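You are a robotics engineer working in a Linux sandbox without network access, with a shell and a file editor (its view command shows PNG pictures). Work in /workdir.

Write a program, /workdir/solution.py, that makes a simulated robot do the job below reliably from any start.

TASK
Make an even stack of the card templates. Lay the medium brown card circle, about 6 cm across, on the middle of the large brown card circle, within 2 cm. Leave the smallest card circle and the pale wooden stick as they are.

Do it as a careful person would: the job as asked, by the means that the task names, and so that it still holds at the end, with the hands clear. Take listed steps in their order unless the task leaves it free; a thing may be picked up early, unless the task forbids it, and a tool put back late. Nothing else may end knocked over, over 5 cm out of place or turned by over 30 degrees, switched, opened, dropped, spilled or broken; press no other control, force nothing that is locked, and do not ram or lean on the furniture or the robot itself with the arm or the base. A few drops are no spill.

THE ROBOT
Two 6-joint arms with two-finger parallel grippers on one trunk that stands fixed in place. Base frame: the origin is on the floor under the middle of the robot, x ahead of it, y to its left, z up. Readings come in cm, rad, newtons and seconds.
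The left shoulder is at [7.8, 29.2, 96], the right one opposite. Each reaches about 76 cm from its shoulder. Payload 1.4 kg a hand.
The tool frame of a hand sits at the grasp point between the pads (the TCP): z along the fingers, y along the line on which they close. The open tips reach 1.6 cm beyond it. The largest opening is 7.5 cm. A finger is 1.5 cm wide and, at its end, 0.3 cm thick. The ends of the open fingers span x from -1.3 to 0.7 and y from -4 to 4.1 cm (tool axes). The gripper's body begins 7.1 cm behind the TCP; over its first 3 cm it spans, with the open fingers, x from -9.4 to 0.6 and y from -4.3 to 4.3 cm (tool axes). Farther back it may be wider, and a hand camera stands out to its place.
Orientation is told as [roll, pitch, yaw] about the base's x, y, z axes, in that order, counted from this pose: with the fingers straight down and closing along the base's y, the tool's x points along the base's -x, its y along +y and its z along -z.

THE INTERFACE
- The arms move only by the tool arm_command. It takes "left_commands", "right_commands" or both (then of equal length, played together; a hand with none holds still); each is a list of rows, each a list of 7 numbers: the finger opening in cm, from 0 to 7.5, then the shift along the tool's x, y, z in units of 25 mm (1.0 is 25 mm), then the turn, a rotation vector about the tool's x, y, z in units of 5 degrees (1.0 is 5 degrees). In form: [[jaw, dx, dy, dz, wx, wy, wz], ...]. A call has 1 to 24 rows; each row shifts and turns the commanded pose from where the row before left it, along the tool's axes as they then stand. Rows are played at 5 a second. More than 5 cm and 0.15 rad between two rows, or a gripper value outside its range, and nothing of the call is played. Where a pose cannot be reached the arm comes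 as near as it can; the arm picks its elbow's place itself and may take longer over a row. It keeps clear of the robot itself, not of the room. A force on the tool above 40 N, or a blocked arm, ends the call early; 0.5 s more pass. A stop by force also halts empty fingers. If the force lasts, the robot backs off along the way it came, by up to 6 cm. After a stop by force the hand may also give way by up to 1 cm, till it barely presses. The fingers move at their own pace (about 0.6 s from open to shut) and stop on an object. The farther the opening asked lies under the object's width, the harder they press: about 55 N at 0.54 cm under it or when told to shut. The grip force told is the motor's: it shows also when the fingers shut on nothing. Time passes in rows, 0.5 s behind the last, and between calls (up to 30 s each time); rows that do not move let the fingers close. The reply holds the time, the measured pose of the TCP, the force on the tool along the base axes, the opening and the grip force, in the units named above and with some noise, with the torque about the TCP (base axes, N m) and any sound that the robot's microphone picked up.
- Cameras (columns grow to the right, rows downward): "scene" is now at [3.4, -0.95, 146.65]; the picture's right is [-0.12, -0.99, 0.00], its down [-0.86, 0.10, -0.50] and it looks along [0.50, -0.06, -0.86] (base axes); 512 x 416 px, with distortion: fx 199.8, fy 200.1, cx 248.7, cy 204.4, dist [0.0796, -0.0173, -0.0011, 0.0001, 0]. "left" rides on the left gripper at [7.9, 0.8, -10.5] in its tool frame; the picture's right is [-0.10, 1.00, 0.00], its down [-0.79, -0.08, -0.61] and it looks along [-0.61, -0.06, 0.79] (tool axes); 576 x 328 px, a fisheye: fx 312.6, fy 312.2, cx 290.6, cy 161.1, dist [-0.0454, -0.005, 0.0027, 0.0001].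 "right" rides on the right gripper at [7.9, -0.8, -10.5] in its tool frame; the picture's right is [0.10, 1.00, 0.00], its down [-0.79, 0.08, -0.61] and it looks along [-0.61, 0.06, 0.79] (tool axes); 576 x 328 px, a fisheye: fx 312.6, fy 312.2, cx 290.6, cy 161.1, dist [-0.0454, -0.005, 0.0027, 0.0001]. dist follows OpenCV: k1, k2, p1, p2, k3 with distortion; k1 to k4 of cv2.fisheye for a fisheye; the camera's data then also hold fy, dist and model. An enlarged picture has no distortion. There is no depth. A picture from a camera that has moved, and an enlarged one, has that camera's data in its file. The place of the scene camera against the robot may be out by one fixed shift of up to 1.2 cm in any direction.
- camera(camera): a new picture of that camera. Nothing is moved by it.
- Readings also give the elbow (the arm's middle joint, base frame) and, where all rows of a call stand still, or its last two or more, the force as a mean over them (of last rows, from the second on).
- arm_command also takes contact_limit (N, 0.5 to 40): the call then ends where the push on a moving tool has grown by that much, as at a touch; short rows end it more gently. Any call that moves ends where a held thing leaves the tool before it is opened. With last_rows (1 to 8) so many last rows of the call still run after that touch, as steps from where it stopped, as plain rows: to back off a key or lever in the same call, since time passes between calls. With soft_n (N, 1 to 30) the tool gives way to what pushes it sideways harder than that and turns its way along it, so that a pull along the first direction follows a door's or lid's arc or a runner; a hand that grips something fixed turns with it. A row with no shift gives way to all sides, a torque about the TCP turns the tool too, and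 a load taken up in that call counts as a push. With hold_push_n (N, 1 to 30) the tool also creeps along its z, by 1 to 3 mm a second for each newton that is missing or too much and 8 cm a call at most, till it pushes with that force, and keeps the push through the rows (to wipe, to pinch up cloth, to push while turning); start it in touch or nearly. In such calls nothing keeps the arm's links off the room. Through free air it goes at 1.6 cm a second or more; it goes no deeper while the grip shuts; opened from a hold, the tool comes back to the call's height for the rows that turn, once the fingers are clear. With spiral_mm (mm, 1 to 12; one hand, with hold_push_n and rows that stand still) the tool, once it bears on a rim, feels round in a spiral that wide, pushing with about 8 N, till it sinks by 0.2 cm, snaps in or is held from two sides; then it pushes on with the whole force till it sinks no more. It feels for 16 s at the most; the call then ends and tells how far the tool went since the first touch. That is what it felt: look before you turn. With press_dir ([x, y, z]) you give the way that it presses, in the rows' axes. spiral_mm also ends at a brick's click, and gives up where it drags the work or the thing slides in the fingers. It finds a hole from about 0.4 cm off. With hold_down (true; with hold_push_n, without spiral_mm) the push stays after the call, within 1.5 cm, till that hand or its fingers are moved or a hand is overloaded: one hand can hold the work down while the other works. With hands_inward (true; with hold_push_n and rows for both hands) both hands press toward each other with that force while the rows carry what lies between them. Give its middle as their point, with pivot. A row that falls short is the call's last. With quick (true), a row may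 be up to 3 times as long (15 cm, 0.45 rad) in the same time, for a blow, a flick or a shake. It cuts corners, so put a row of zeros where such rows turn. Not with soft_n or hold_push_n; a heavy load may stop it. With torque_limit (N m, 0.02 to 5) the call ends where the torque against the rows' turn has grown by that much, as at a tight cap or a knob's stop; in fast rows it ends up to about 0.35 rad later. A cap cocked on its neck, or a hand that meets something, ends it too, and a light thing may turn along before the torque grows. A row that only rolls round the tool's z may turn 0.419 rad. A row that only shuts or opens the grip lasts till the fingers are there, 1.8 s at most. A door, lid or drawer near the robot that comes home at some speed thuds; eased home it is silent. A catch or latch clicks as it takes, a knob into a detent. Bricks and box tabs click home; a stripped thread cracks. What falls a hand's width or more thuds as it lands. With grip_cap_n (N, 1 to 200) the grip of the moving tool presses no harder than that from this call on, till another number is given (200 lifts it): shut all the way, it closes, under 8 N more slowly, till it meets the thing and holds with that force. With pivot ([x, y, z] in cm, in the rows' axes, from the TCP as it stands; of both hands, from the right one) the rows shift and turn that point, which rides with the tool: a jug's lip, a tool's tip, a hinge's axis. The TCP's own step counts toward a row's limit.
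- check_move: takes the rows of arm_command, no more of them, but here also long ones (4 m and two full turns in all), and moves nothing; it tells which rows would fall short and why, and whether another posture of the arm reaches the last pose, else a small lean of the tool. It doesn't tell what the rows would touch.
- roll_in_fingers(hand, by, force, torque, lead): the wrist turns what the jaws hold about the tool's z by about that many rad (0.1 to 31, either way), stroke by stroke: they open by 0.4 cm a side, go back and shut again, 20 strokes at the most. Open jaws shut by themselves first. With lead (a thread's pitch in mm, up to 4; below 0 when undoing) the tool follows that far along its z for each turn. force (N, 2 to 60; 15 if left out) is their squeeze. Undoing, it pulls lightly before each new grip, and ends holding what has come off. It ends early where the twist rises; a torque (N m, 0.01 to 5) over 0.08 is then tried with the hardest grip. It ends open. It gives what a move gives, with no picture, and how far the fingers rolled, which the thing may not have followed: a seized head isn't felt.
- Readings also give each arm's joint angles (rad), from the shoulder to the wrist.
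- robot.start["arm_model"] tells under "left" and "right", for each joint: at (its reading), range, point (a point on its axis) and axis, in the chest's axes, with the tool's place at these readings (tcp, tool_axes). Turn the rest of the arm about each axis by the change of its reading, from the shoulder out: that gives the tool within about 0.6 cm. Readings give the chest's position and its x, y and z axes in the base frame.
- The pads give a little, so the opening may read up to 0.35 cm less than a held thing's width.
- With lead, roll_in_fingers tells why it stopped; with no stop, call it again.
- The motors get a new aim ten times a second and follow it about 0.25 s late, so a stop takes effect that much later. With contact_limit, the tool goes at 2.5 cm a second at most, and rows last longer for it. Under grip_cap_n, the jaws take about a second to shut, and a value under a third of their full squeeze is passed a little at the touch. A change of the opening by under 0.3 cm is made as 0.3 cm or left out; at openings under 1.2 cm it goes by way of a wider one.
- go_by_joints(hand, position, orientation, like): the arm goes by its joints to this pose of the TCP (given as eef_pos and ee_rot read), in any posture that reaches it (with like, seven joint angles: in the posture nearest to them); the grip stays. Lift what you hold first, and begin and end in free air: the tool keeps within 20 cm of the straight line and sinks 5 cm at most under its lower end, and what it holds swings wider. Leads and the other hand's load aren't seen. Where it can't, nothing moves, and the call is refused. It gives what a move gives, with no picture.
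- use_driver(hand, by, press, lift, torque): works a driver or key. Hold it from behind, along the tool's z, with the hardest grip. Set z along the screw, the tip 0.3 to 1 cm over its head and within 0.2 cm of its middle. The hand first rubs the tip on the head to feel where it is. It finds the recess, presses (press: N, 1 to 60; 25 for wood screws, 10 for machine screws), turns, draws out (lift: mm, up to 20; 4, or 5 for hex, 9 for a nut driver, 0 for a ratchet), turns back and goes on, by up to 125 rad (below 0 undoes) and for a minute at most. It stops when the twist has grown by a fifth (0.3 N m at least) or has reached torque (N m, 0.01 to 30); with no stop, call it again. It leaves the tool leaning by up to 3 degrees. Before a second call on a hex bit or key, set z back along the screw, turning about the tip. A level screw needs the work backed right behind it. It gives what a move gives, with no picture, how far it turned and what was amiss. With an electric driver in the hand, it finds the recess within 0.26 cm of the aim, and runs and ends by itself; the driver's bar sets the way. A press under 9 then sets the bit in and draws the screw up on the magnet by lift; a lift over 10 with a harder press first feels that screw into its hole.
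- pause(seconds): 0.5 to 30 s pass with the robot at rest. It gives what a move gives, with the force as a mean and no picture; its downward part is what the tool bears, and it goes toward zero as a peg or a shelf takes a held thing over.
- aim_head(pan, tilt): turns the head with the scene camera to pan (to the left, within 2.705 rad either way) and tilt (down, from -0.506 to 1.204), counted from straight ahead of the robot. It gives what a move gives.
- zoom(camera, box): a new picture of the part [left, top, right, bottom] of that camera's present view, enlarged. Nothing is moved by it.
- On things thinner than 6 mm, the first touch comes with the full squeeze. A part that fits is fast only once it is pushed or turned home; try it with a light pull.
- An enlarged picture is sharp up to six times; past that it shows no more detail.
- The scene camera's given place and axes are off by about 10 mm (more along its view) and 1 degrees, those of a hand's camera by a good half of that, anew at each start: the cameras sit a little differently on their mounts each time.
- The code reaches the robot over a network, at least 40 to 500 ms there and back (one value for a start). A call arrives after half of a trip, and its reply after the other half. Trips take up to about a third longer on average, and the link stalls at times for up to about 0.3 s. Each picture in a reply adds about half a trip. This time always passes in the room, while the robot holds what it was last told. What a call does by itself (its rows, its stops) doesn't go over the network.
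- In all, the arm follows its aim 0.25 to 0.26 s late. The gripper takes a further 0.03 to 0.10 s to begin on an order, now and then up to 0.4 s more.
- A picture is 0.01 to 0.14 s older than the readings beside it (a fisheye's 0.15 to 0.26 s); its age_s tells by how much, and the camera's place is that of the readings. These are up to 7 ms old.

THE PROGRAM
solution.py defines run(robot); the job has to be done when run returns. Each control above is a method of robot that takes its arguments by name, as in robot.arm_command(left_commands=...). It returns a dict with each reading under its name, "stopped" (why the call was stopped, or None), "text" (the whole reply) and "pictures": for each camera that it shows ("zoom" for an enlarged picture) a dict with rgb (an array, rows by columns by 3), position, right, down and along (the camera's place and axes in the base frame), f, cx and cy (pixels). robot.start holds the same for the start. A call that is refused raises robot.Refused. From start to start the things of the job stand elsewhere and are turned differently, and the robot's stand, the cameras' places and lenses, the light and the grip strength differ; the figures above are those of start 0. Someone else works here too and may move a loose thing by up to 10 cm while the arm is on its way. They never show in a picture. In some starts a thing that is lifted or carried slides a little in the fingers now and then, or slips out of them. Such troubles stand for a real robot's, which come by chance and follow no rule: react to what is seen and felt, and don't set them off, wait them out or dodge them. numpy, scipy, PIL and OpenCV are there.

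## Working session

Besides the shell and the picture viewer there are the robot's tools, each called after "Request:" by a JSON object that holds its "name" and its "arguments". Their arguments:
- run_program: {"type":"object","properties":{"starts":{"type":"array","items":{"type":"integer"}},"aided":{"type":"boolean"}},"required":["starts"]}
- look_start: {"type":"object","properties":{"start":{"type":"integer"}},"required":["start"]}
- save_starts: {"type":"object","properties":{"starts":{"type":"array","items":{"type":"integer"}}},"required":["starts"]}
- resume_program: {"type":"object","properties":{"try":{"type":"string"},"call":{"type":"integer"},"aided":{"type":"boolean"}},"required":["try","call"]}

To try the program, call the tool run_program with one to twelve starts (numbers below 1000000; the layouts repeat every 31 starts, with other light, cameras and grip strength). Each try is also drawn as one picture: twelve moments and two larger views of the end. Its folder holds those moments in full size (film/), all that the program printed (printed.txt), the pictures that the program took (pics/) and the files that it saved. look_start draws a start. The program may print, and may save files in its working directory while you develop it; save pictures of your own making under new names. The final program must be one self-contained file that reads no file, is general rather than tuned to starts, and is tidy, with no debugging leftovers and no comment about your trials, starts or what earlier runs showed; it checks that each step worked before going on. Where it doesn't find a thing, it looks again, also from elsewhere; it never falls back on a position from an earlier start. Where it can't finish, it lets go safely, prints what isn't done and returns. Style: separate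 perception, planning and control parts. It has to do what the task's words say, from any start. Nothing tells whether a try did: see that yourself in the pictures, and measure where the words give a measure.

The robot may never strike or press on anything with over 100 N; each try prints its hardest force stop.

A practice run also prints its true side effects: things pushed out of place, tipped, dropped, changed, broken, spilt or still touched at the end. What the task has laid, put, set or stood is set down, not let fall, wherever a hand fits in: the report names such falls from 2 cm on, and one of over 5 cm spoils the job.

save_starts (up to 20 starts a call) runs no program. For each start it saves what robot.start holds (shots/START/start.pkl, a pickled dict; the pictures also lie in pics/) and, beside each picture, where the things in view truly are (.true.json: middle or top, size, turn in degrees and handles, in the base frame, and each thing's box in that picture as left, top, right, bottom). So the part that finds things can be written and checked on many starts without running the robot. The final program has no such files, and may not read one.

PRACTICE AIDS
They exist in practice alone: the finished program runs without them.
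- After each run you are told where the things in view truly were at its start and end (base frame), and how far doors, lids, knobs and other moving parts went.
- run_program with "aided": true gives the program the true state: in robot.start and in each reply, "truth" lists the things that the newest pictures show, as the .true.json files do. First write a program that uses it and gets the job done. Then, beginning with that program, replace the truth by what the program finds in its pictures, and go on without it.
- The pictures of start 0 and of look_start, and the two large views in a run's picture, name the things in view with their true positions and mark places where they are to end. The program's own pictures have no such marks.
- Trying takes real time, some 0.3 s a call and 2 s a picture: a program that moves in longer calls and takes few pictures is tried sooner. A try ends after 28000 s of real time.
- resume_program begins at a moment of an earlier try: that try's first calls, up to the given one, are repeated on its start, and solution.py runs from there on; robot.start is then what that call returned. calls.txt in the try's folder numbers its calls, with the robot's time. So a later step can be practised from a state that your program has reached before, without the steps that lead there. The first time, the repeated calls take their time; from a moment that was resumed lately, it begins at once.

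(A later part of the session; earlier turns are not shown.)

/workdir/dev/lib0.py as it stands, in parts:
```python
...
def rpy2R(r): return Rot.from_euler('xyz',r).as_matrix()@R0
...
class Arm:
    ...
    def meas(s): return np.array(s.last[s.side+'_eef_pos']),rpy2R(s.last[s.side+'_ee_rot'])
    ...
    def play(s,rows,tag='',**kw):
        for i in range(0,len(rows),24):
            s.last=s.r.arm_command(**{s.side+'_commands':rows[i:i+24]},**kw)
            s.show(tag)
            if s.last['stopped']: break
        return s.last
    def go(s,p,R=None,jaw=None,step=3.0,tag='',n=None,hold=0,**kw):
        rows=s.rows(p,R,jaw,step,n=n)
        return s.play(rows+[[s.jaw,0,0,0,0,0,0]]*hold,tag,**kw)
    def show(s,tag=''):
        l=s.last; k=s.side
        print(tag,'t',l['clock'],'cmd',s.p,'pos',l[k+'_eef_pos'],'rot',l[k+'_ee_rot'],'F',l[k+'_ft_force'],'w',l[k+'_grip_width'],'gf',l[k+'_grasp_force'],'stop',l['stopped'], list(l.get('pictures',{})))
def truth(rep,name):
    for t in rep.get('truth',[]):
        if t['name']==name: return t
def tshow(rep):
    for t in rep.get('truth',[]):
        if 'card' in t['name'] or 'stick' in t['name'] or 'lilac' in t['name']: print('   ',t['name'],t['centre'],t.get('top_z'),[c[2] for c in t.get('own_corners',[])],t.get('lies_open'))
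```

Request:
{"name": "run_program", "arguments": {"starts": [0], "aided": true}}

```text
start 0: the program ran to its end; ended at 28 s after 21 calls; force stops 0; side effects: none; picture: runs/002_start0/film.png
truly, at the start (base frame, cm): medium card circle middle [55.5, -0.7, 75.3], its own corners [[53.3, 1.5, 75.3], [53.3, -2.8, 75.3], [57.7, -2.8, 75.3], [57.7, 1.5, 75.3]], 100% lying open; large card circle middle [43.0, -10.0, 75.3], its own corners [[37.3, -4.3, 75.3], [37.3, -15.7, 75.3], [48.7, -15.7, 75.3], [48.7, -4.3, 75.3]], 100% lying open; wooden stuffing stick middle [61.3, -8.5, 75.9], turned 71.0 degrees; small card circle middle [59.6, -6.1, 75.3], its own corners [[58.2, -4.7, 75.3], [58.2, -7.5, 75.3], [60.9, -7.5, 75.3], [60.9, -4.7, 75.3]], 100% lying open; lilac felt sheet middle [41.4, 11.4, 75.4], its own corners [[31.8, 22.4, 75.3], [29.7, 0.8, 75.1], [50.6, -1.7, 75.4], [49.8, 24.8, 75.4]], 100% lying open; pink felt sheet middle [42.2, 22.8, 75.4], its own corners [[30.7, 31.0, 75.1], [29.6, 17.8, 75.1], [49.0, 10.4, 75.5], [52.0, 37.1, 75.2]], 100% lying open; cutting mat middle [49.6, 5.6, 75.1], turned -90.0 degrees; short pencil middle [54.5, 9.5, 75.7], turned -78.0 degrees; purple felt offcut middle [60.6, 17.2, 75.5], its own corners [[57.3, 27.8, 75.4], [55.4, 7.1, 75.4], [67.5, 3.7, 75.4], [60.2, 30.2, 75.3]], 100% lying open; drawing compass middle [65.1, 19.9, 75.7], turned -90.0 degrees; doll leg middle [57.4, 34.6, 77.1], turned to -0.0 degrees (shut -12.0, open 85.0); blue felt offcut middle [47.1, 41.1, 75.1], its own corners [[37.7, 36.6, 75.1], [35.5, 31.8, 75.1], [53.6, 33.7, 75.1], [54.7, 59.1, 75.1]], 100% lying open; metal ruler middle [46.1, -23.3, 75.1], turned 14.0 degrees; pink felt circle middle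 [32.8, -33.0, 75.1], its own corners [[30.7, -30.9, 75.1], [30.7, -35.1, 75.1], [34.9, -35.1, 75.1], [34.9, -30.9, 75.1]], 100% lying open; pink felt circle middle [40.0, -32.5, 75.1], its own corners [[37.9, -30.4, 75.1], [37.9, -34.6, 75.1], [42.1, -34.6, 75.1], [42.1, -30.4, 75.1]], 100% lying open; doll leg middle [66.1, 33.5, 77.1], turned to -0.1 degrees (shut -12.0, open 85.0)
truly, at the end (base frame, cm): medium card circle middle [55.5, -0.7, 75.3], its own corners [[53.3, 1.5, 75.3], [53.3, -2.8, 75.3], [57.7, -2.8, 75.3], [57.7, 1.5, 75.3]], 100% lying open; large card circle middle [43.0, -10.0, 75.3], its own corners [[37.3, -4.3, 75.3], [37.3, -15.7, 75.3], [48.7, -15.7, 75.3], [48.7, -4.3, 75.3]], 100% lying open; wooden stuffing stick middle [61.3, -8.5, 75.9], turned 71.0 degrees; small card circle middle [59.6, -6.1, 75.3], its own corners [[58.2, -4.7, 75.3], [58.2, -7.5, 75.3], [60.9, -7.5, 75.3], [60.9, -4.7, 75.3]], 100% lying open; metal ruler middle [46.1, -23.3, 75.1], turned 14.0 degrees; pink felt circle middle [32.8, -33.0, 75.1], its own corners [[30.7, -30.9, 75.1], [30.7, -35.1, 75.1], [34.9, -35.1, 75.1], [34.9, -30.9, 75.1]], 100% lying open; pink felt circle middle [40.0, -32.5, 75.1], its own corners [[37.9, -30.4, 75.1], [37.9, -34.6, 75.1], [42.1, -34.6, 75.1], [42.1, -30.4, 75.1]], 100% lying open; pink felt sheet middle [42.2, 22.8, 75.4], its own corners [[30.7, 31.0, 75.1], [29.6, 17.8, 75.1], [49.0, 10.4, 75.5], [52.0, 37.1, 75.2]], 100% lying open; blue felt offcut middle [47.1, 41.1, 75.1], its own corners [[37.7, 36.6, 75.1], [35.5, 31.8, 75.1], [53.6, 33.7, 75.1], [54.7, 59.1, 75.1]], 100% lying open; small white felt dot middle [46.5, -33.5, 75.1], its own corners [[45.1, -32.1, 75.1], [45.1, -34.9, 75.1], [47.9, -34.9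, 75.1], [47.9, -32.1, 75.1]], 100% lying open; lilac felt circle middle [32.8, -40.0, 75.1], its own corners [[30.7, -37.9, 75.1], [30.7, -42.1, 75.1], [34.9, -42.1, 75.1], [34.9, -37.9, 75.1]], 100% lying open; cutting mat middle [49.6, 5.6, 75.1], turned -90.0 degrees; lilac felt sheet middle [41.4, 11.4, 75.4], its own corners [[31.8, 22.4, 75.3], [29.7, 0.8, 75.1], [50.6, -1.7, 75.4], [49.8, 24.8, 75.4]], 100% lying open; lilac felt circle middle [40.0, -39.5, 75.1], its own corners [[37.9, -37.4, 75.1], [37.9, -41.6, 75.1], [42.1, -41.6, 75.1], [42.1, -37.4, 75.1]], 100% lying open; rolled felt strip middle [45.7, 51.9, 76.3], its own corners [[47.3, 51.2, 77.4], [46.4, 50.6, 75.2], [44.5, 53.0, 75.4], [45.3, 53.6, 77.5]], 30% lying open; doll leg middle [57.4, 34.6, 77.1], turned to -0.0 degrees (shut -12.0, open 85.0)
truly, parts that move: doll leg turns from -12 (shut) to 85 (open) degrees: -0 at the start, -0 to -0 on the way, -0 at the end; doll leg turns from -12 (shut) to 85 (open) degrees: -0.1 at the start, -0.1 to -0.1 on the way, -0.1 at the end; doll leg turns from -12 (shut) to 85 (open) degrees: -0 at the start, -0 to -0 on the way, -0 at the end; near doll arm turns from -40 (shut) to 170 (open) degrees: 0 at the start, 0 to 0 on the way, 0 at the end; doll ear turns from -60 (shut) to 60 (open) degrees: 0.1 at the start, 0.1 to 0.1 on the way, 0.1 at the end
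elt sheet [41.4, 11.4, 75.4] 75.6 [75.3, 75.1, 75.4, 75.4] 1.0
    lilac felt circle [40.0, -39.5, 75.1] 75.1 [75.1, 75.1, 75.1, 75.1] 1.0
    lilac felt circle [32.8, -40.0, 75.1] 75.1 [75.1, 75.1, 75.1, 75.1] 1.0
slide t 19.6 cmd [47.17 -6.9  74.  ] pos [34.44, -9.88, 84.59] rot [-0.004, 0.012, -0.005] F [4.5, 4.5, 0.1] w 0.0 gf 42.7 stop None []
    medium card circle [55.5, -0.7, 75.3] 75.3 [75.3, 75.3, 75.3, 75.3] 1.0
    large card circle [43.0, -10.0, 75.3] 75.3 [75.3, 75.3, 75.3, 75.3] 1.0
    wooden stuffing stick [61.3, -8.5, 75.9] None [] None
    lilac felt sheet [41.4, 11.4, 75.4] 75.6 [75.3, 75.1, 75.4, 75.4] 1.0
    lilac felt circle [40.0, -39.5, 75.1] 75.1 [75.1, 75.1, 75.1, 75.1] 1.0
    lilac felt circle [32.8, -40.0, 75.1] 75.1 [75.1, 75.1, 75.1, 75.1] 1.0
slide t 22.1 cmd [45.08 -8.45 74.  ] pos [32.36, -11.31, 84.59] rot [-0.004, 0.011, -0.005] F [3.8, 3.7, -0.1] w 0.0 gf 43.0 stop None []
    medium card circle [55.5, -0.7, 75.3] 75.3 [75.3, 75.3, 75.3, 75.3] 1.0
    large card circle [43.0, -10.0, 75.3] 75.3 [75.3, 75.3, 75.3, 75.3] 1.0
    wooden stuffing stick [61.3, -8.5, 75.9] None [] None
    lilac felt sheet [41.4, 11.4, 75.4] 75.6 [75.3, 75.1, 75.4, 75.4] 1.0
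    lilac felt circle [32.8, -40.0, 75.1] 75.1 [75.1, 75.1, 75.1, 75.1] 1.0
    lilac felt circle [40.0, -39.5, 75.1] 75.1 [75.1, 75.1, 75.1, 75.1] 1.0
slide t 24.7 cmd [ 43. -10.  74.] pos [30.28, -12.94, 84.67] rot [-0.002, 0.011, -0.005] F [5.0, 2.8, -0.6] w 0.0 gf 42.4 stop None []
    medium card circle [55.5, -0.7, 75.3] 75.3 [75.3, 75.3, 75.3, 75.3] 1.0
    large card circle [43.0, -10.0, 75.3] 75.3 [75.3, 75.3, 75.3, 75.3] 1.0
    wooden stuffing stick [61.3, -8.5, 75.9] None [] None
    lilac felt circle [32.8, -40.0, 75.1] 75.1 [75.1, 75.1, 75.1, 75.1] 1.0
    lilac felt sheet [41.4, 11.4, 75.4] 75.6 [75.3, 75.1, 75.4, 75.4] 1.0
    lilac felt circle [40.0, -39.5, 75.1] 75.1 [75.1, 75.1, 75.1, 75.1] 1.0
up t 26.9 cmd [ 43. -10.  84.] pos [30.4, -13.06, 94.37] rot [-0.004, 0.012, -0.004] F [-0.1, 0.3, -2.0] w 0.0 gf 42.3 stop None []
    medium card circle [55.5, -0.7, 75.3] 75.3 [75.3, 75.3, 75.3, 75.3] 1.0
    large card circle [43.0, -10.0, 75.3] 75.3 [75.3, 75.3, 75.3, 75.3] 1.0
    wooden stuffing stick [61.3, -8.5, 75.9] None [] None
    lilac felt circle [32.8, -40.0, 75.1] 75.1 [75.1, 75.1, 75.1, 75.1] 1.0
    lilac felt sheet [41.4, 11.4, 75.4] 75.6 [75.3, 75.1, 75.4, 75.4] 1.0
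    lilac felt circle [40.0, -39.5, 75.1] 75.1 [75.1, 75.1, 75.1, 75.1] 1.0
```

```bash
cd /workdir; grep -v '^    ' runs/002_start0/printed.txt | cut -c1-400 | head -70; cat runs/002_start0/calls.txt | cut -c1-200 | head; ls runs/002_start0 runs/002_start0/pics | head -30
```

```text
['Refused', 'start']
left t 2.3 cmd [ 30.  32. 100.] pos [29.81, 31.89, 99.82] rot [-0.004, 0.013, 0.0] F [2.1, -0.3, -2.4] w 7.5 gf 0.0 stop None []
above t 4.7 cmd [55.5 -0.7 86. ] pos [42.85, -3.54, 92.03] rot [0.014, -0.014, -0.005] F [-8.1, -4.2, -2.2] w 0.0 gf 42.4 stop None []
clock: 4.7
left_eef_pos: [29.82, 31.9, 99.82]
left_ee_rot: [-0.002, 0.013, 0.0]
left_ft_force: [0.6, -1.1, -2.1]
left_torque: [0.07, -0.04, 0.02]
left_grip_width: 7.5
left_grasp_force: 0.1
left_joint angles: [-0.068, 0.052, 0.0, 1.7, 1.4, 1.569, -0.068]
left_elbow: [9.4, 30.21, 122.41]
right_eef_pos: [42.85, -3.54, 92.03]
right_ee_rot: [0.014, -0.014, -0.005]
right_ft_force: [-8.1, -4.2, -2.2]
right_torque: [-0.01, -0.03, -0.08]
right_grip_width: 0.0
right_grasp_force: 42.4
right_joint angles: [0.569, 0.977, 0.0, 0.621, 1.525, 1.567, 0.574]
right_elbow: [26.11, -17.11, 110.79]
right hand out of reach, approached as far as the arm can: row 8 (row 8: joint 4 at its end (1 is at the shoulder); short by 2.9 cm and 0.0 rad)
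right joints allow a turn about the tool's z of: [1.396, 0.0]
chest position: [0.0, 0.02, 96.0]
chest axes: [[1.0, 0.0, 0.0], [0.0, 1.0, 0.0], [0.0, 0.0, 1.0]]
head pan, tilt: [-0.119, 1.044]
above t 6.0 cmd [55.5 -0.7 80. ] pos [42.89, -3.62, 85.21] rot [0.0, 0.007, -0.005] F [7.8, 5.7, 1.3] w 0.0 gf 42.8 stop None []
down t 8.0 cmd [55.5 -0.7 74. ] pos [42.79, -3.71, 84.87] rot [-0.002, 0.01, -0.003] F [-2.6, -1.3, -1.3] w 0.0 gf 42.4 stop stopped in row 3 (right hand): the force on the tool changed by as much as was asked; the commanded pose now lies on the row's line, as far along as the tool got []
clock: 8.0
left_eef_pos: [29.84, 31.9, 99.82]
left_ee_rot: [-0.002, 0.011, 0.0]
left_ft_force: [0.4, 0.3, -0.5]
left_torque: [0.0, 0.02, 0.01]
left_grip_width: 7.5
left_grasp_force: 0.1
left_joint angles: [-0.066, 0.054, 0.0, 1.7, 1.4, 1.571, -0.066]
left_elbow: [9.4, 30.21, 122.41]
right_eef_pos: [42.79, -3.71, 84.87]
right_ee_rot: [-0.002, 0.01, -0.003]
right_ft_force: [-2.6, -1.3, -1.3]
right_torque: [0.01, 0.0, -0.03]
right_grip_width: 0.0
right_grasp_force: 42.4
right_joint angles: [0.567, 0.981, 0.0, 0.904, 1.267, 1.567, 0.571]
right_elbow: [26.19, -17.11, 110.7]
right joints allow a turn about the tool's z of: [1.396, -2.618]
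chest position: [0.0, 0.02, 96.0]
chest axes: [[1.0, 0.0, 0.0], [0.0, 1.0, 0.0], [0.0, 0.0, 1.0]]
head pan, tilt: [-0.119, 1.044]
stopped in row 3 (right hand): the force on the tool changed by as much as was asked; the commanded pose now lies on the row's line, as far along as the tool got
still t 9.4 cmd [55.5 -0.7 74. ] pos [42.93, -3.68, 84.87] rot [0.0, 0.005, -0.006] F [1.9, 2.0, -0.4] w 0.0 gf 42.9 stop None []
slide t 11.9 cmd [53.42 -2.25 74.  ] pos [40.76, -5.15, 84.43] rot [-0.005, 0.014, -0.007] F [5.8, 4.0, -1.2] w 0.0 gf 42.4 stop None []
slide t 14.5 cmd [51.33 -3.8  74.  ] pos [38.66, -6.61, 84.57] rot [-0.003, 0.012, -0.007] F [8.7, 7.1, -0.8] w 0.0 gf 42.1 stop None []
slide t 17.0 cmd [49.25 -5.35 74.  ] pos [36.67, -8.26, 84.59] rot [-0.003, 0.012, -0.007] F [4.9, 2.9, 0.3] w 0.0 gf 42.6 stop None []
slide t 19.6 cmd [47.17 -6.9  74.  ] pos [34.44, -9.88, 84.59] rot [-0.004, 0.012, -0.005] F [4.5, 4.5, 0.1] w 0.0 gf 42.7 stop None []
slide t 22.1 cmd [45.08 -8.45 74.  ] pos [32.36, -11.31, 84.59] rot [-0.004, 0.011, -0.005] F [3.8, 3.7, -0.1] w 0.0 gf 43.0 stop None []
slide t 24.7 cmd [ 43. -10.  74.] pos [30.28, -12.94, 84.67] rot [-0.002, 0.011, -0.005] F [5.0, 2.8, -0.6] w 0.0 gf 42.4 stop None []
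up t 26.9 cmd [ 43. -10.  84.] pos [30.4, -13.06, 94.37] rot [-0.004, 0.012, -0.004] F [-0.1, 0.3, -2.0] w 0.0 gf 42.3 stop None []
1 2.3 s arm_command
2 4.7 s arm_command
3 6.0 s arm_command
4 6.3 s camera
5 8.0 s arm_command
6 9.4 s arm_command
7 9.7 s camera
8 11.9 s arm_command
9 12.3 s camera
10 14.5 s arm_command
runs/002_start0:
calls.txt
film
film.png
pics
printed.txt
solution.py

runs/002_start0/pics:
000_left.json
000_left.png
000_right.json
000_right.png
000_scene.json
000_scene.png
005_right.json
005_right.png
008_right.json
008_right.png
011_right.json
011_right.png
013_right.json
013_right.png
016_right.json
016_right.png
018_right.json
018_right.png
021_right.json
021_right.png
023_right.json
```

```bash
cd /workdir; cat >> dev/lib0.py <<'EOF'
class Kin:
    def __init__(s,start,side):
        m=start['arm_model'][side]
        s.idx=[i for i,r in enumerate(m['range']) if r[1]>r[0]]
        s.at=np.array(m['at'])[s.idx]; s.rng=np.array(m['range'])[s.idx]
        o=np.array(start['chest position']); C=np.array(start['chest axes']).T
        s.pt=np.array(m['point'])[s.idx]@C.T+o; s.ax=np.array(m['axis'])[s.idx]@C.T
        s.ax/=np.linalg.norm(s.ax,axis=1)[:,None]
        s.tcp=C@np.array(m['tcp'])+o; s.T=Rot.from_matrix(C@np.array(m['tool_axes']).T).as_matrix()
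    def fk(s,q):
        R=np.eye(3); t=np.zeros(3); P=[];A=[]
        for i in range(6):
            P.append(R@s.pt[i]+t); A.append(R@s.ax[i])
            Ri=Rot.from_rotvec(s.ax[i]*(q[i]-s.at[i])).as_matrix()
            t=t+R@(s.pt[i]-Ri@s.pt[i]); R=R@Ri
        return R@s.tcp+t,R@s.T,np.array(P),np.array(A)
    def ik(s,p,R,q=None):
        q=s.at.copy() if q is None else np.array(q,float)
        for it in range(60):
            pp,RR,P,A=s.fk(q)
            e=np.r_[p-pp,20*Rot.from_matrix(R@RR.T).as_rotvec()]
            if np.linalg.norm(e)<0.02: break
            J=np.vstack([np.cross(A,pp-P).T,20*A.T])
            dq=np.linalg.solve(J.T@J+0.5*np.eye(6),J.T@e)
            dq*=min(1,0.4/np.abs(dq).max())
            q=np.clip(q+dq,s.rng[:,0],s.rng[:,1])
        return q,np.linalg.norm(e),np.minimum(q-s.rng[:,0],s.rng[:,1]-q).min()
def lean(az,tilt,yaw):
    ax=np.array([np.sin(az),-np.cos(az),0])
    return Rot.from_rotvec(ax*tilt).as_matrix()@rpy2R([0,0,yaw])
EOF
cat > dev/t1.py <<'EOF'
exec(open('dev/lib0.py').read())
st=pickle.load(open('shots/0/start.pkl','rb'))
k=Kin(st,'right')
print(k.fk([0.567, 0.981, 0.904, 1.267, 1.567, 0.571])[:2])
for z in [77,82,88,95]:
  for tilt in [0,10,20,30,40]:
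    ok=[]
    for r in range(20,76,1):
        az=0.5
        p=np.array([6+r*np.cos(az),-30+r*np.sin(az),z])
        q,e,mg=k.ik(p,lean(az,np.radians(tilt),az),[az,0.8,1.2,1.0,1.57,0])
        if e<0.1 and mg>0.1: ok.append(r)
    print(z,tilt,ok[:1],ok[-1:])
EOF
python3 dev/t1.py
```

```text
(array([42.76, -3.68, 84.84]), array([[-1.  ,  0.  , -0.01],
       [ 0.  ,  1.  , -0.  ],
       [ 0.01, -0.  , -1.  ]]))
77 0 [20] [49]
77 10 [20] [53]
77 20 [20] [57]
77 30 [21] [61]
77 40 [25] [65]
82 0 [20] [48]
82 10 [20] [52]
82 20 [20] [56]
82 30 [20] [61]
82 40 [23] [65]
88 0 [20] [45]
88 10 [20] [50]
88 20 [20] [55]
88 30 [20] [59]
88 40 [20] [64]
95 0 [20] [39]
95 10 [20] [46]
95 20 [20] [52]
95 30 [20] [57]
95 40 [20] [61]
```

```bash
cd /workdir; python3 - <<'EOF'
s=open('dev/lib0.py').read()
s=s.replace("""            if s.last['stopped']: break
""","""            if s.last['stopped'] or 'out of reach' in s.last['text']:
                s.p,s.R=s.meas()[0],s.R
                print('   SHORT',s.last['text'].split('chest position')[0].split('right_elbow')[-1][:300].replace('\\n','|') if not s.last['stopped'] else '')
                break
""")
s=s.replace("""        if 'card' in t['name'] or 'stick' in t['name'] or 'lilac' in t['name']: print('   ',t['name'],t['centre'],t.get('top_z'),[c[2] for c in t.get('own_corners',[])],t.get('lies_open'))""",
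"""        if t['name'] in('medium card circle','large card circle'): print('   ',t['name'][:6],t['centre'],t.get('top_z'),[c[2] for c in t.get('own_corners',[])],t.get('lies_open'),end='')
    print()""")
s=s.replace("'stop',l['stopped'], list(l.get('pictures',{})))","'stop',(l['stopped'] or '')[:40])")
open('dev/lib0.py','w').write(s)
EOF
cat > dev/e1.py <<'EOF'
def run(robot):
    a=Arm(robot,'right')
    m=np.array(truth(robot.start,'medium card circle')['centre'])
    L=np.array(truth(robot.start,'large card circle')['centre'])
    l=Arm(robot,'left')
    l.go([30,32,100],tag='left')
    az=np.arctan2(m[1]+30,m[0]-6)
    R=lean(az,np.radians(10),az)
    a.go([m[0],m[1],84],R,jaw=0,tag='above')
    a.go([m[0],m[1],79],tag='above',hold=2)
    r=robot.camera(camera='right'); tshow(r)
    a.play([[0,0,0,0,0,0,0]]*15,tag='push',hold_push_n=3)
    print(a.last['text'].split('head pan')[-1])
    r=robot.camera(camera='right'); tshow(r)
    d=L-m; d[2]=0
    for i in range(6):
        a.go(a.p+d/6,step=0.5,tag='slide',hold_push_n=3)
        r=robot.camera(camera='right'); tshow(r)
    a.go(a.p+[0,0,10],tag='up')
    r=robot.camera(camera='right'); tshow(r)
EOF
cat dev/lib0.py dev/e1.py > solution.py
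```

```text
(no output)
```

Request:
{"name": "run_program", "arguments": {"starts": [1], "aided": true}}

```text
start 1: the program ran to its end; ended at 27 s after 20 calls; force stops 0; side effects: none; picture: runs/003_start1/film.png
truly, at the start (base frame, cm): medium card circle middle [45.5, -5.7, 75.3], its own corners [[43.3, -3.5, 75.3], [43.3, -7.8, 75.3], [47.6, -7.8, 75.3], [47.7, -3.5, 75.3]], 100% lying open; large card circle middle [33.0, -15.0, 75.3], its own corners [[27.3, -9.3, 75.3], [27.3, -20.7, 75.3], [38.7, -20.7, 75.3], [38.7, -9.3, 75.3]], 100% lying open; wooden stuffing stick middle [54.2, -9.8, 75.9], turned 89.0 degrees; small card circle middle [49.6, -11.1, 75.3], its own corners [[48.2, -9.7, 75.3], [48.2, -12.5, 75.3], [50.9, -12.5, 75.3], [50.9, -9.7, 75.3]], 100% lying open; lilac felt sheet middle [31.4, 6.4, 75.4], its own corners [[21.8, 17.4, 75.3], [19.7, -4.2, 75.1], [40.6, -6.7, 75.4], [39.8, 19.8, 75.4]], 100% lying open; pink felt sheet middle [32.2, 17.8, 75.4], its own corners [[20.7, 26.0, 75.1], [19.6, 12.8, 75.1], [39.0, 5.4, 75.5], [42.0, 32.1, 75.2]], 100% lying open; metal ruler middle [36.1, -28.3, 75.1], turned 14.0 degrees; cutting mat middle [39.6, 0.6, 75.1], turned -90.0 degrees; short pencil middle [44.5, 4.5, 75.7], turned -78.0 degrees; purple felt offcut middle [50.6, 12.2, 75.5], its own corners [[47.3, 22.8, 75.4], [45.4, 2.1, 75.4], [57.5, -1.3, 75.4], [50.2, 25.2, 75.3]], 100% lying open; small white felt dot middle [36.5, -38.5, 75.1], its own corners [[35.1, -37.1, 75.1], [35.1, -39.9, 75.1], [37.9, -39.9, 75.1], [37.9, -37.1, 75.1]], 100% lying open; pink felt circle middle [30.0, -37.5, 75.1], its own corners [[27.9, -35.4, 75.1], [27.9, -39.6, 75.1], [32.1, -39.6, 75.1], [32.1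, -35.4, 75.1]], 100% lying open; drawing compass middle [55.1, 14.9, 75.7], turned -90.0 degrees; doll leg middle [47.4, 29.6, 77.1], turned to -0.0 degrees (shut -12.0, open 85.0); pink felt circle middle [22.8, -38.0, 75.1], its own corners [[20.7, -35.9, 75.1], [20.7, -40.1, 75.1], [24.9, -40.1, 75.1], [24.9, -35.9, 75.1]], 100% lying open; blue felt offcut middle [37.1, 36.1, 75.1], its own corners [[27.6, 31.6, 75.1], [25.5, 26.8, 75.1], [43.6, 28.7, 75.1], [44.7, 54.1, 75.1]], 100% lying open
truly, at the end (base frame, cm): medium card circle middle [35.2, -13.1, 75.4], its own corners [[33.1, -10.9, 75.4], [33.0, -15.3, 75.4], [37.3, -15.3, 75.4], [37.4, -11.0, 75.3]], 100% lying open; large card circle middle [27.6, -18.4, 75.3], its own corners [[22.1, -12.5, 75.3], [21.7, -23.9, 75.3], [33.2, -24.3, 75.3], [33.5, -12.9, 75.3]], 100% lying open; wooden stuffing stick middle [54.2, -9.8, 75.9], turned 89.0 degrees; small card circle middle [49.5, -11.1, 75.3], its own corners [[48.2, -9.7, 75.3], [48.2, -12.5, 75.3], [50.9, -12.5, 75.3], [50.9, -9.7, 75.3]], 100% lying open; metal ruler middle [36.1, -28.3, 75.1], turned 14.0 degrees; cutting mat middle [39.6, 0.6, 75.1], turned -90.0 degrees; lilac felt sheet middle [31.4, 6.4, 75.4], its own corners [[21.8, 17.4, 75.3], [19.7, -4.2, 75.1], [40.5, -6.7, 75.4], [39.8, 19.7, 75.4]], 100% lying open; short pencil middle [44.5, 4.5, 75.7], turned -78.0 degrees; pink felt circle middle [30.0, -37.5, 75.1], its own corners [[27.9, -35.4, 75.1], [27.9, -39.6, 75.1], [32.1, -39.6, 75.1], [32.1, -35.4, 75.1]], 100% lying open; small white felt dot middle [36.5, -38.5, 75.1], its own corners [[35.1, -37.1, 75.1], [35.1, -39.9, 75.1], [37.9, -39.9, 75.1], [37.9, -37.1, 75.1]], 100% lying open; blue felt offcut middle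 [37.1, 36.1, 75.1], its own corners [[27.6, 31.6, 75.1], [25.5, 26.8, 75.1], [43.6, 28.7, 75.1], [44.7, 54.1, 75.1]], 100% lying open; doll ear middle [49.6, 48.9, 97.4], turned to 0.1 degrees (shut -60.0, open 60.0); pink felt circle middle [22.8, -38.0, 75.1], its own corners [[20.7, -35.9, 75.1], [20.7, -40.1, 75.1], [24.9, -40.1, 75.1], [24.9, -35.9, 75.1]], 100% lying open; near doll arm middle [46.5, 44.5, 81.7], turned to 0.0 degrees (shut -40.0, open 170.0); pink felt sheet middle [32.2, 17.8, 75.4], its own corners [[20.7, 26.0, 75.1], [19.6, 12.8, 75.1], [39.0, 5.4, 75.5], [42.0, 32.1, 75.2]], 100% lying open; rolled felt strip middle [35.7, 46.9, 76.3], its own corners [[37.3, 46.2, 77.4], [36.4, 45.6, 75.2], [34.5, 48.0, 75.4], [35.3, 48.6, 77.5]], 30% lying open
truly, parts that move: doll leg turns from -12 (shut) to 85 (open) degrees: -0 at the start, -0 to -0 on the way, -0 at the end; doll ear turns from -60 (shut) to 60 (open) degrees: 0.1 at the start, 0.1 to 0.1 on the way, 0.1 at the end; near doll arm turns from -40 (shut) to 170 (open) degrees: 0 at the start, 0 to 0 on the way, 0 at the end
9, 0.0] F [0.1, -1.4, -2.8] w 7.5 gf 0.1 stop 
above t 4.1 cmd [45.5 -5.7 84. ] pos [45.46, -6.15, 84.49] rot [0.002, -0.176, 0.541] F [-8.5, -5.4, -0.1] w 0.0 gf 39.5 stop 
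above t 5.7 cmd [45.5 -5.7 79. ] pos [45.87, -5.71, 79.79] rot [0.002, -0.188, 0.543] F [1.4, 0.4, 1.9] w 0.0 gf 39.3 stop 
    medium [45.5, -5.7, 75.3] 75.3 [75.3, 75.3, 75.3, 75.3] 1.0    large  [33.0, -15.0, 75.3] 75.3 [75.3, 75.3, 75.3, 75.3] 1.0
push t 9.8 cmd [45.5 -5.7 79. ] pos [45.99, -5.56, 77.1] rot [0.002, -0.177, 0.545] F [-6.6, -5.0, 5.7] w 0.0 gf 39.2 stop 
, tilt: [-0.003, 0.953]
    medium [45.5, -5.7, 75.3] 75.3 [75.3, 75.3, 75.3, 75.3] 1.0    large  [33.0, -15.0, 75.3] 75.3 [75.3, 75.3, 75.3, 75.3] 1.0
slide t 12.3 cmd [43.42 -7.25 79.  ] pos [45.91, -5.81, 77.19] rot [0.002, -0.253, 0.545] F [4.1, 2.2, 5.9] w 0.0 gf 39.7 stop 
    medium [45.5, -5.7, 75.3] 75.4 [75.3, 75.4, 75.3, 75.3] 1.0    large  [33.0, -15.0, 75.3] 75.3 [75.3, 75.3, 75.3, 75.3] 1.0
slide t 14.7 cmd [41.33 -8.8  79.  ] pos [45.63, -6.07, 77.21] rot [0.0, -0.332, 0.546] F [4.9, 3.9, 7.4] w 0.0 gf 39.8 stop 
    medium [45.5, -5.7, 75.3] 75.4 [75.3, 75.4, 75.3, 75.4] 1.0    large  [33.0, -15.0, 75.3] 75.3 [75.3, 75.3, 75.3, 75.3] 1.0
slide t 17.0 cmd [ 39.25 -10.35  79.  ] pos [44.52, -6.91, 77.19] rot [-0.002, -0.372, 0.55] F [4.3, 3.4, 7.0] w 0.0 gf 38.9 stop 
    medium [44.5, -6.5, 75.3] 75.4 [75.3, 75.4, 75.3, 75.4] 1.0    large  [33.0, -15.0, 75.3] 75.3 [75.3, 75.3, 75.3, 75.3] 1.0
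slide t 19.4 cmd [ 37.17 -11.9   79.  ] pos [43.24, -8.02, 77.18] rot [-0.002, -0.403, 0.55] F [6.0, 5.8, 7.2] w 0.0 gf 39.8 stop 
    medium [43.3, -7.5, 75.3] 75.4 [75.3, 75.4, 75.3, 75.4] 1.0    large  [33.0, -15.0, 75.3] 75.3 [75.3, 75.3, 75.3, 75.3] 1.0
slide t 21.8 cmd [ 35.08 -13.45  79.  ] pos [41.73, -9.21, 77.18] rot [-0.002, -0.422, 0.551] F [4.4, 4.3, 7.9] w 0.0 gf 39.5 stop 
    medium [41.9, -8.7, 75.3] 75.4 [75.4, 75.4, 75.3, 75.4] 1.0    large  [32.8, -15.2, 75.3] 75.3 [75.3, 75.3, 75.3, 75.3] 1.0
slide t 24.2 cmd [ 33. -15.  79.] pos [40.07, -10.62, 77.17] rot [-0.002, -0.438, 0.554] F [3.8, 4.3, 8.6] w 0.0 gf 39.7 stop 
    medium [40.3, -10.1, 75.3] 75.4 [75.4, 75.4, 75.3, 75.4] 1.0    large  [31.0, -16.4, 75.3] 75.3 [75.3, 75.3, 75.3, 75.3] 1.0
up t 26.1 cmd [ 33. -15.  89.] pos [33.57, -14.51, 83.38] rot [0.007, -0.162, 0.548] F [-0.6, 0.2, -2.7] w 0.0 gf 39.3 stop 
    medium [35.2, -13.1, 75.4] 75.4 [75.4, 75.4, 75.4, 75.3] 1.0    large  [27.6, -18.4, 75.3] 75.3 [75.3, 75.3, 75.3, 75.3] 1.0
```

```bash
cd /workdir; cat > dev/mont.py <<'EOF'
import sys,glob
from PIL import Image, ImageDraw
def mont(files,cols,out='v0.png',scale=1.0,crop=None):
    ims=[Image.open(f).convert('RGB') for f in files]
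    if crop: ims=[m.crop(crop) for m in ims]
    w,h=int(max(m.width for m in ims)*scale),int(max(m.height for m in ims)*scale)
    o=Image.new('RGB',(w*cols,h*((len(ims)+cols-1)//cols)))
    for i,m in enumerate(ims):
        m=m.resize((int(m.width*scale),int(m.height*scale)),Image.LANCZOS)
        ImageDraw.Draw(m).text((3,3),files[i].split('/')[-1],fill=(255,255,0))
        o.paste(m,(w*(i%cols),h*(i//cols)))
    o.save(out)
if __name__=='__main__':
    mont(sys.argv[3:],int(sys.argv[1]),scale=float(sys.argv[2]))
EOF
python3 dev/mont.py 3 0.9 $(ls runs/003_start1/pics/*_right.png | tail -9)
```

```text
(no output)
```

View /workdir/v0.png

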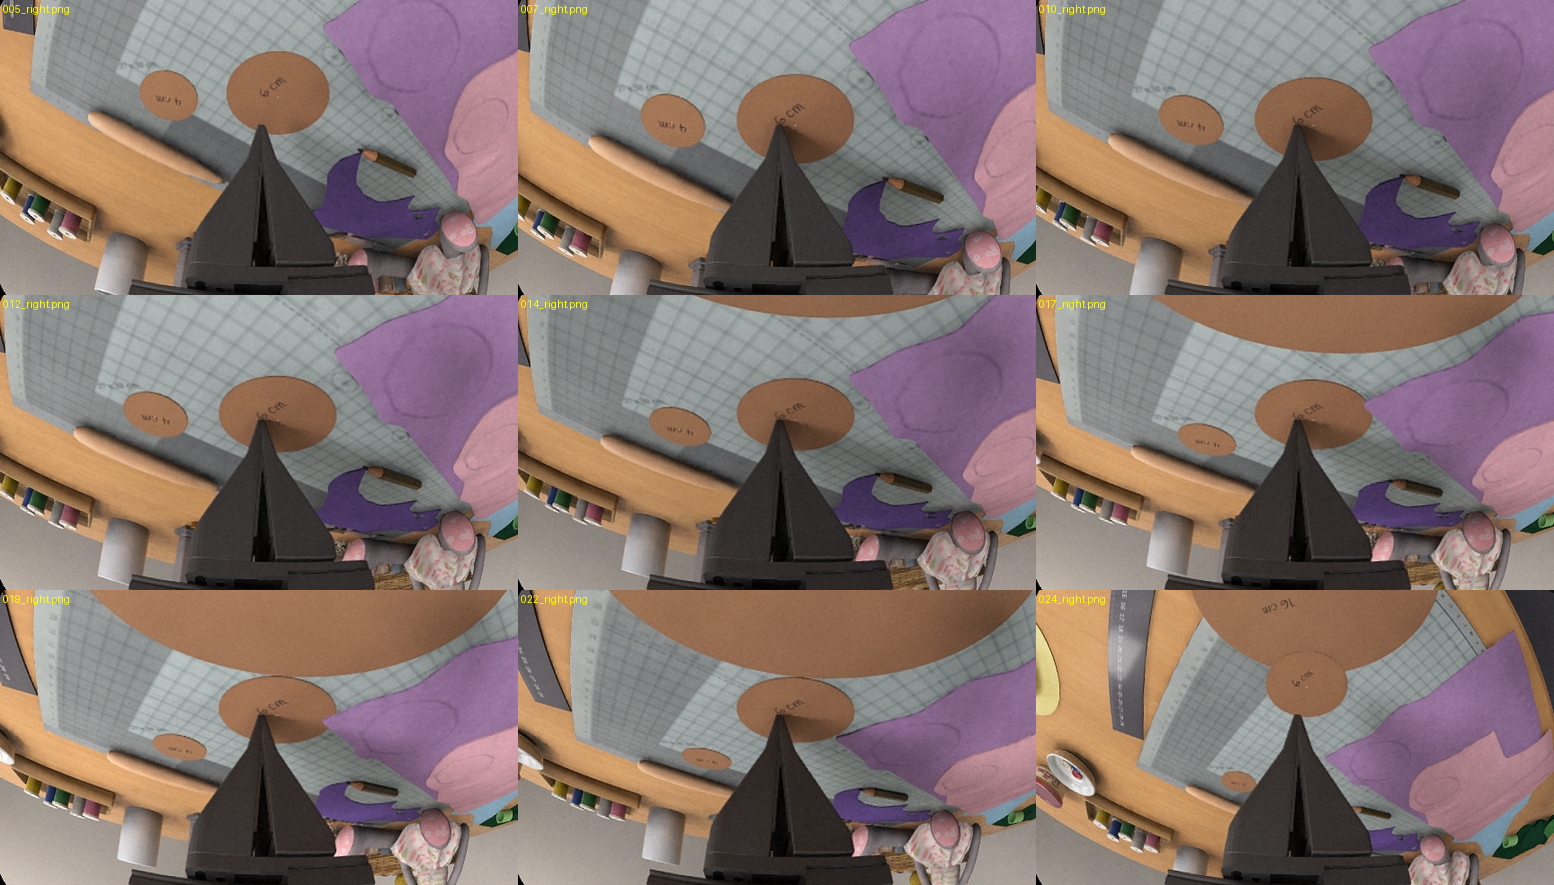

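```bash
cd /workdir; cat >> dev/lib0.py <<'EOF'
import builtins
_log=open('log.txt','w') if __name__!='__main__' else None
def print(*a,**k):
    if _log: builtins.print(*a,**k,file=_log,flush=True)
    else: builtins.print(*a,**k)
def jshow(a,k):
    q=np.array(a.last[a.side+'_joint angles'])[k.idx]
    qc,e,_=k.ik(a.p,a.R,q)
    print('      dq',np.round((qc-q)*1000).astype(int),'T',a.last[a.side+'_torque'])
EOF
cat > dev/e1.py <<'EOF'
def run(robot):
    a=Arm(robot,'right'); k=Kin(robot.start,'right')
    m=np.array(truth(robot.start,'medium card circle')['centre'])
    L=np.array(truth(robot.start,'large card circle')['centre'])
    l=Arm(robot,'left')
    l.go([30,32,100],tag='left')
    az=np.arctan2(m[1]+30,m[0]-6)
    R=lean(az,np.radians(15),az)
    d=L-m; d[2]=0; d/=np.linalg.norm(d)
    p=m-1.5*d
    a.go([p[0],p[1],84],R,jaw=0,tag='above')
    a.go([p[0],p[1],79],tag='above',hold=2); jshow(a,k)
    for i in range(11):
        a.go(a.p+[0,0,-0.4],tag='down',hold=2); jshow(a,k)
    r=robot.camera(camera='right'); tshow(r)
    for i in range(14):
        a.go(a.p+d*0.8,step=0.4,tag='slide',hold=2); jshow(a,k)
        r=robot.camera(camera='right'); tshow(r)
    for i in range(5):
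        a.go(a.p-d*0.8,step=0.4,tag='back',hold=2); jshow(a,k)
    r=robot.camera(camera='right'); tshow(r)
    a.go(a.p+[0,0,10],tag='up'); jshow(a,k)
    r=robot.camera(camera='right'); tshow(r)
EOF
cat dev/lib0.py dev/e1.py > solution.py
```

```text
(no output)
```

Request:
{"name": "run_program", "arguments": {"starts": [1], "aided": true}}

```text
start 1: the program ran to its end; ended at 64 s after 51 calls; force stops 0; side effects: none; picture: runs/004_start1/film.png
truly, at the start (base frame, cm): medium card circle middle [45.5, -5.7, 75.3], its own corners [[43.3, -3.5, 75.3], [43.3, -7.8, 75.3], [47.6, -7.8, 75.3], [47.7, -3.5, 75.3]], 100% lying open; large card circle middle [33.0, -15.0, 75.3], its own corners [[27.3, -9.3, 75.3], [27.3, -20.7, 75.3], [38.7, -20.7, 75.3], [38.7, -9.3, 75.3]], 100% lying open; wooden stuffing stick middle [54.2, -9.8, 75.9], turned 89.0 degrees; small card circle middle [49.6, -11.1, 75.3], its own corners [[48.2, -9.7, 75.3], [48.2, -12.5, 75.3], [50.9, -12.5, 75.3], [50.9, -9.7, 75.3]], 100% lying open; lilac felt sheet middle [31.4, 6.4, 75.4], its own corners [[21.8, 17.4, 75.3], [19.7, -4.2, 75.1], [40.6, -6.7, 75.4], [39.8, 19.8, 75.4]], 100% lying open; pink felt sheet middle [32.2, 17.8, 75.4], its own corners [[20.7, 26.0, 75.1], [19.6, 12.8, 75.1], [39.0, 5.4, 75.5], [42.0, 32.1, 75.2]], 100% lying open; metal ruler middle [36.1, -28.3, 75.1], turned 14.0 degrees; cutting mat middle [39.6, 0.6, 75.1], turned -90.0 degrees; short pencil middle [44.5, 4.5, 75.7], turned -78.0 degrees; purple felt offcut middle [50.6, 12.2, 75.5], its own corners [[47.3, 22.8, 75.4], [45.4, 2.1, 75.4], [57.5, -1.3, 75.4], [50.2, 25.2, 75.3]], 100% lying open; small white felt dot middle [36.5, -38.5, 75.1], its own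 corners [[35.1, -37.1, 75.1], [35.1, -39.9, 75.1], [37.9, -39.9, 75.1], [37.9, -37.1, 75.1]], 100% lying open; pink felt circle middle [30.0, -37.5, 75.1], its own corners [[27.9, -35.4, 75.1], [27.9, -39.6, 75.1], [32.1, -39.6, 75.1], [32.1, -35.4, 75.1]], 100% lying open; drawing compass middle [55.1, 14.9, 75.7], turned -90.0 degrees; doll leg middle [47.4, 29.6, 77.1], turned to -0.0 degrees (shut -12.0, open 85.0); pink felt circle middle [22.8, -38.0, 75.1], its own corners [[20.7, -35.9, 75.1], [20.7, -40.1, 75.1], [24.9, -40.1, 75.1], [24.9, -35.9, 75.1]], 100% lying open; blue felt offcut middle [37.1, 36.1, 75.1], its own corners [[27.6, 31.6, 75.1], [25.5, 26.8, 75.1], [43.6, 28.7, 75.1], [44.7, 54.1, 75.1]], 100% lying open
truly, at the end (base frame, cm): medium card circle middle [40.4, -9.3, 75.3], its own corners [[38.2, -7.3, 75.3], [38.4, -11.6, 75.3], [42.7, -11.3, 75.3], [42.5, -7.0, 75.3]], 100% lying open; large card circle middle [31.5, -16.1, 75.3], its own corners [[25.7, -10.5, 75.3], [25.9, -21.9, 75.3], [37.3, -21.7, 75.3], [37.1, -10.3, 75.3]], 100% lying open; wooden stuffing stick middle [54.2, -9.8, 75.9], turned 89.0 degrees; small card circle middle [49.6, -11.1, 75.3], its own corners [[48.2, -9.7, 75.3], [48.2, -12.5, 75.3], [50.9, -12.5, 75.3], [50.9, -9.7, 75.3]], 100% lying open; cutting mat middle [39.6, 0.6, 75.1], turned -90.0 degrees; short pencil middle [44.5, 4.5, 75.7], turned -78.0 degrees; lilac felt sheet middle [31.4, 6.4, 75.4], its own corners [[21.8, 17.4, 75.3], [19.7, -4.2, 75.1], [40.5, -6.7, 75.5], [39.8, 19.7, 75.4]], 100% lying open; metal ruler middle [36.1, -28.3, 75.1], turned 14.0 degrees; purple felt offcut middle [50.6, 12.2, 75.5], its own corners [[47.3, 22.8, 75.4], [45.4, 2.1, 75.4], [57.5, -1.3, 75.4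], [50.2, 25.2, 75.3]], 100% lying open; blue felt offcut middle [37.1, 36.1, 75.1], its own corners [[27.6, 31.6, 75.1], [25.5, 26.8, 75.1], [43.6, 28.7, 75.1], [44.7, 54.1, 75.1]], 100% lying open; doll ear middle [49.5, 48.9, 97.3], turned to 0.4 degrees (shut -60.0, open 60.0); near doll arm middle [46.5, 44.5, 81.7], turned to 0.0 degrees (shut -40.0, open 170.0); drawing compass middle [55.1, 14.9, 75.7], turned -90.0 degrees; pink felt sheet middle [32.2, 17.8, 75.4], its own corners [[20.7, 26.0, 75.1], [19.6, 12.8, 75.1], [39.0, 5.4, 75.5], [42.0, 32.1, 75.2]], 100% lying open; rolled felt strip middle [35.7, 46.9, 76.3], its own corners [[37.3, 46.2, 77.4], [36.4, 45.6, 75.2], [34.5, 48.0, 75.4], [35.3, 48.6, 77.5]], 30% lying open; doll leg middle [47.4, 29.6, 77.1], turned to -0.0 degrees (shut -12.0, open 85.0)
truly, parts that move: doll leg turns from -12 (shut) to 85 (open) degrees: -0 at the start, -0 to -0 on the way, -0 at the end; doll ear turns from -60 (shut) to 60 (open) degrees: 0.1 at the start, 0.1 to 0.4 on the way, 0.4 at the end; near doll arm turns from -40 (shut) to 170 (open) degrees: 0 at the start, 0 to 0 on the way, 0 at the end
```

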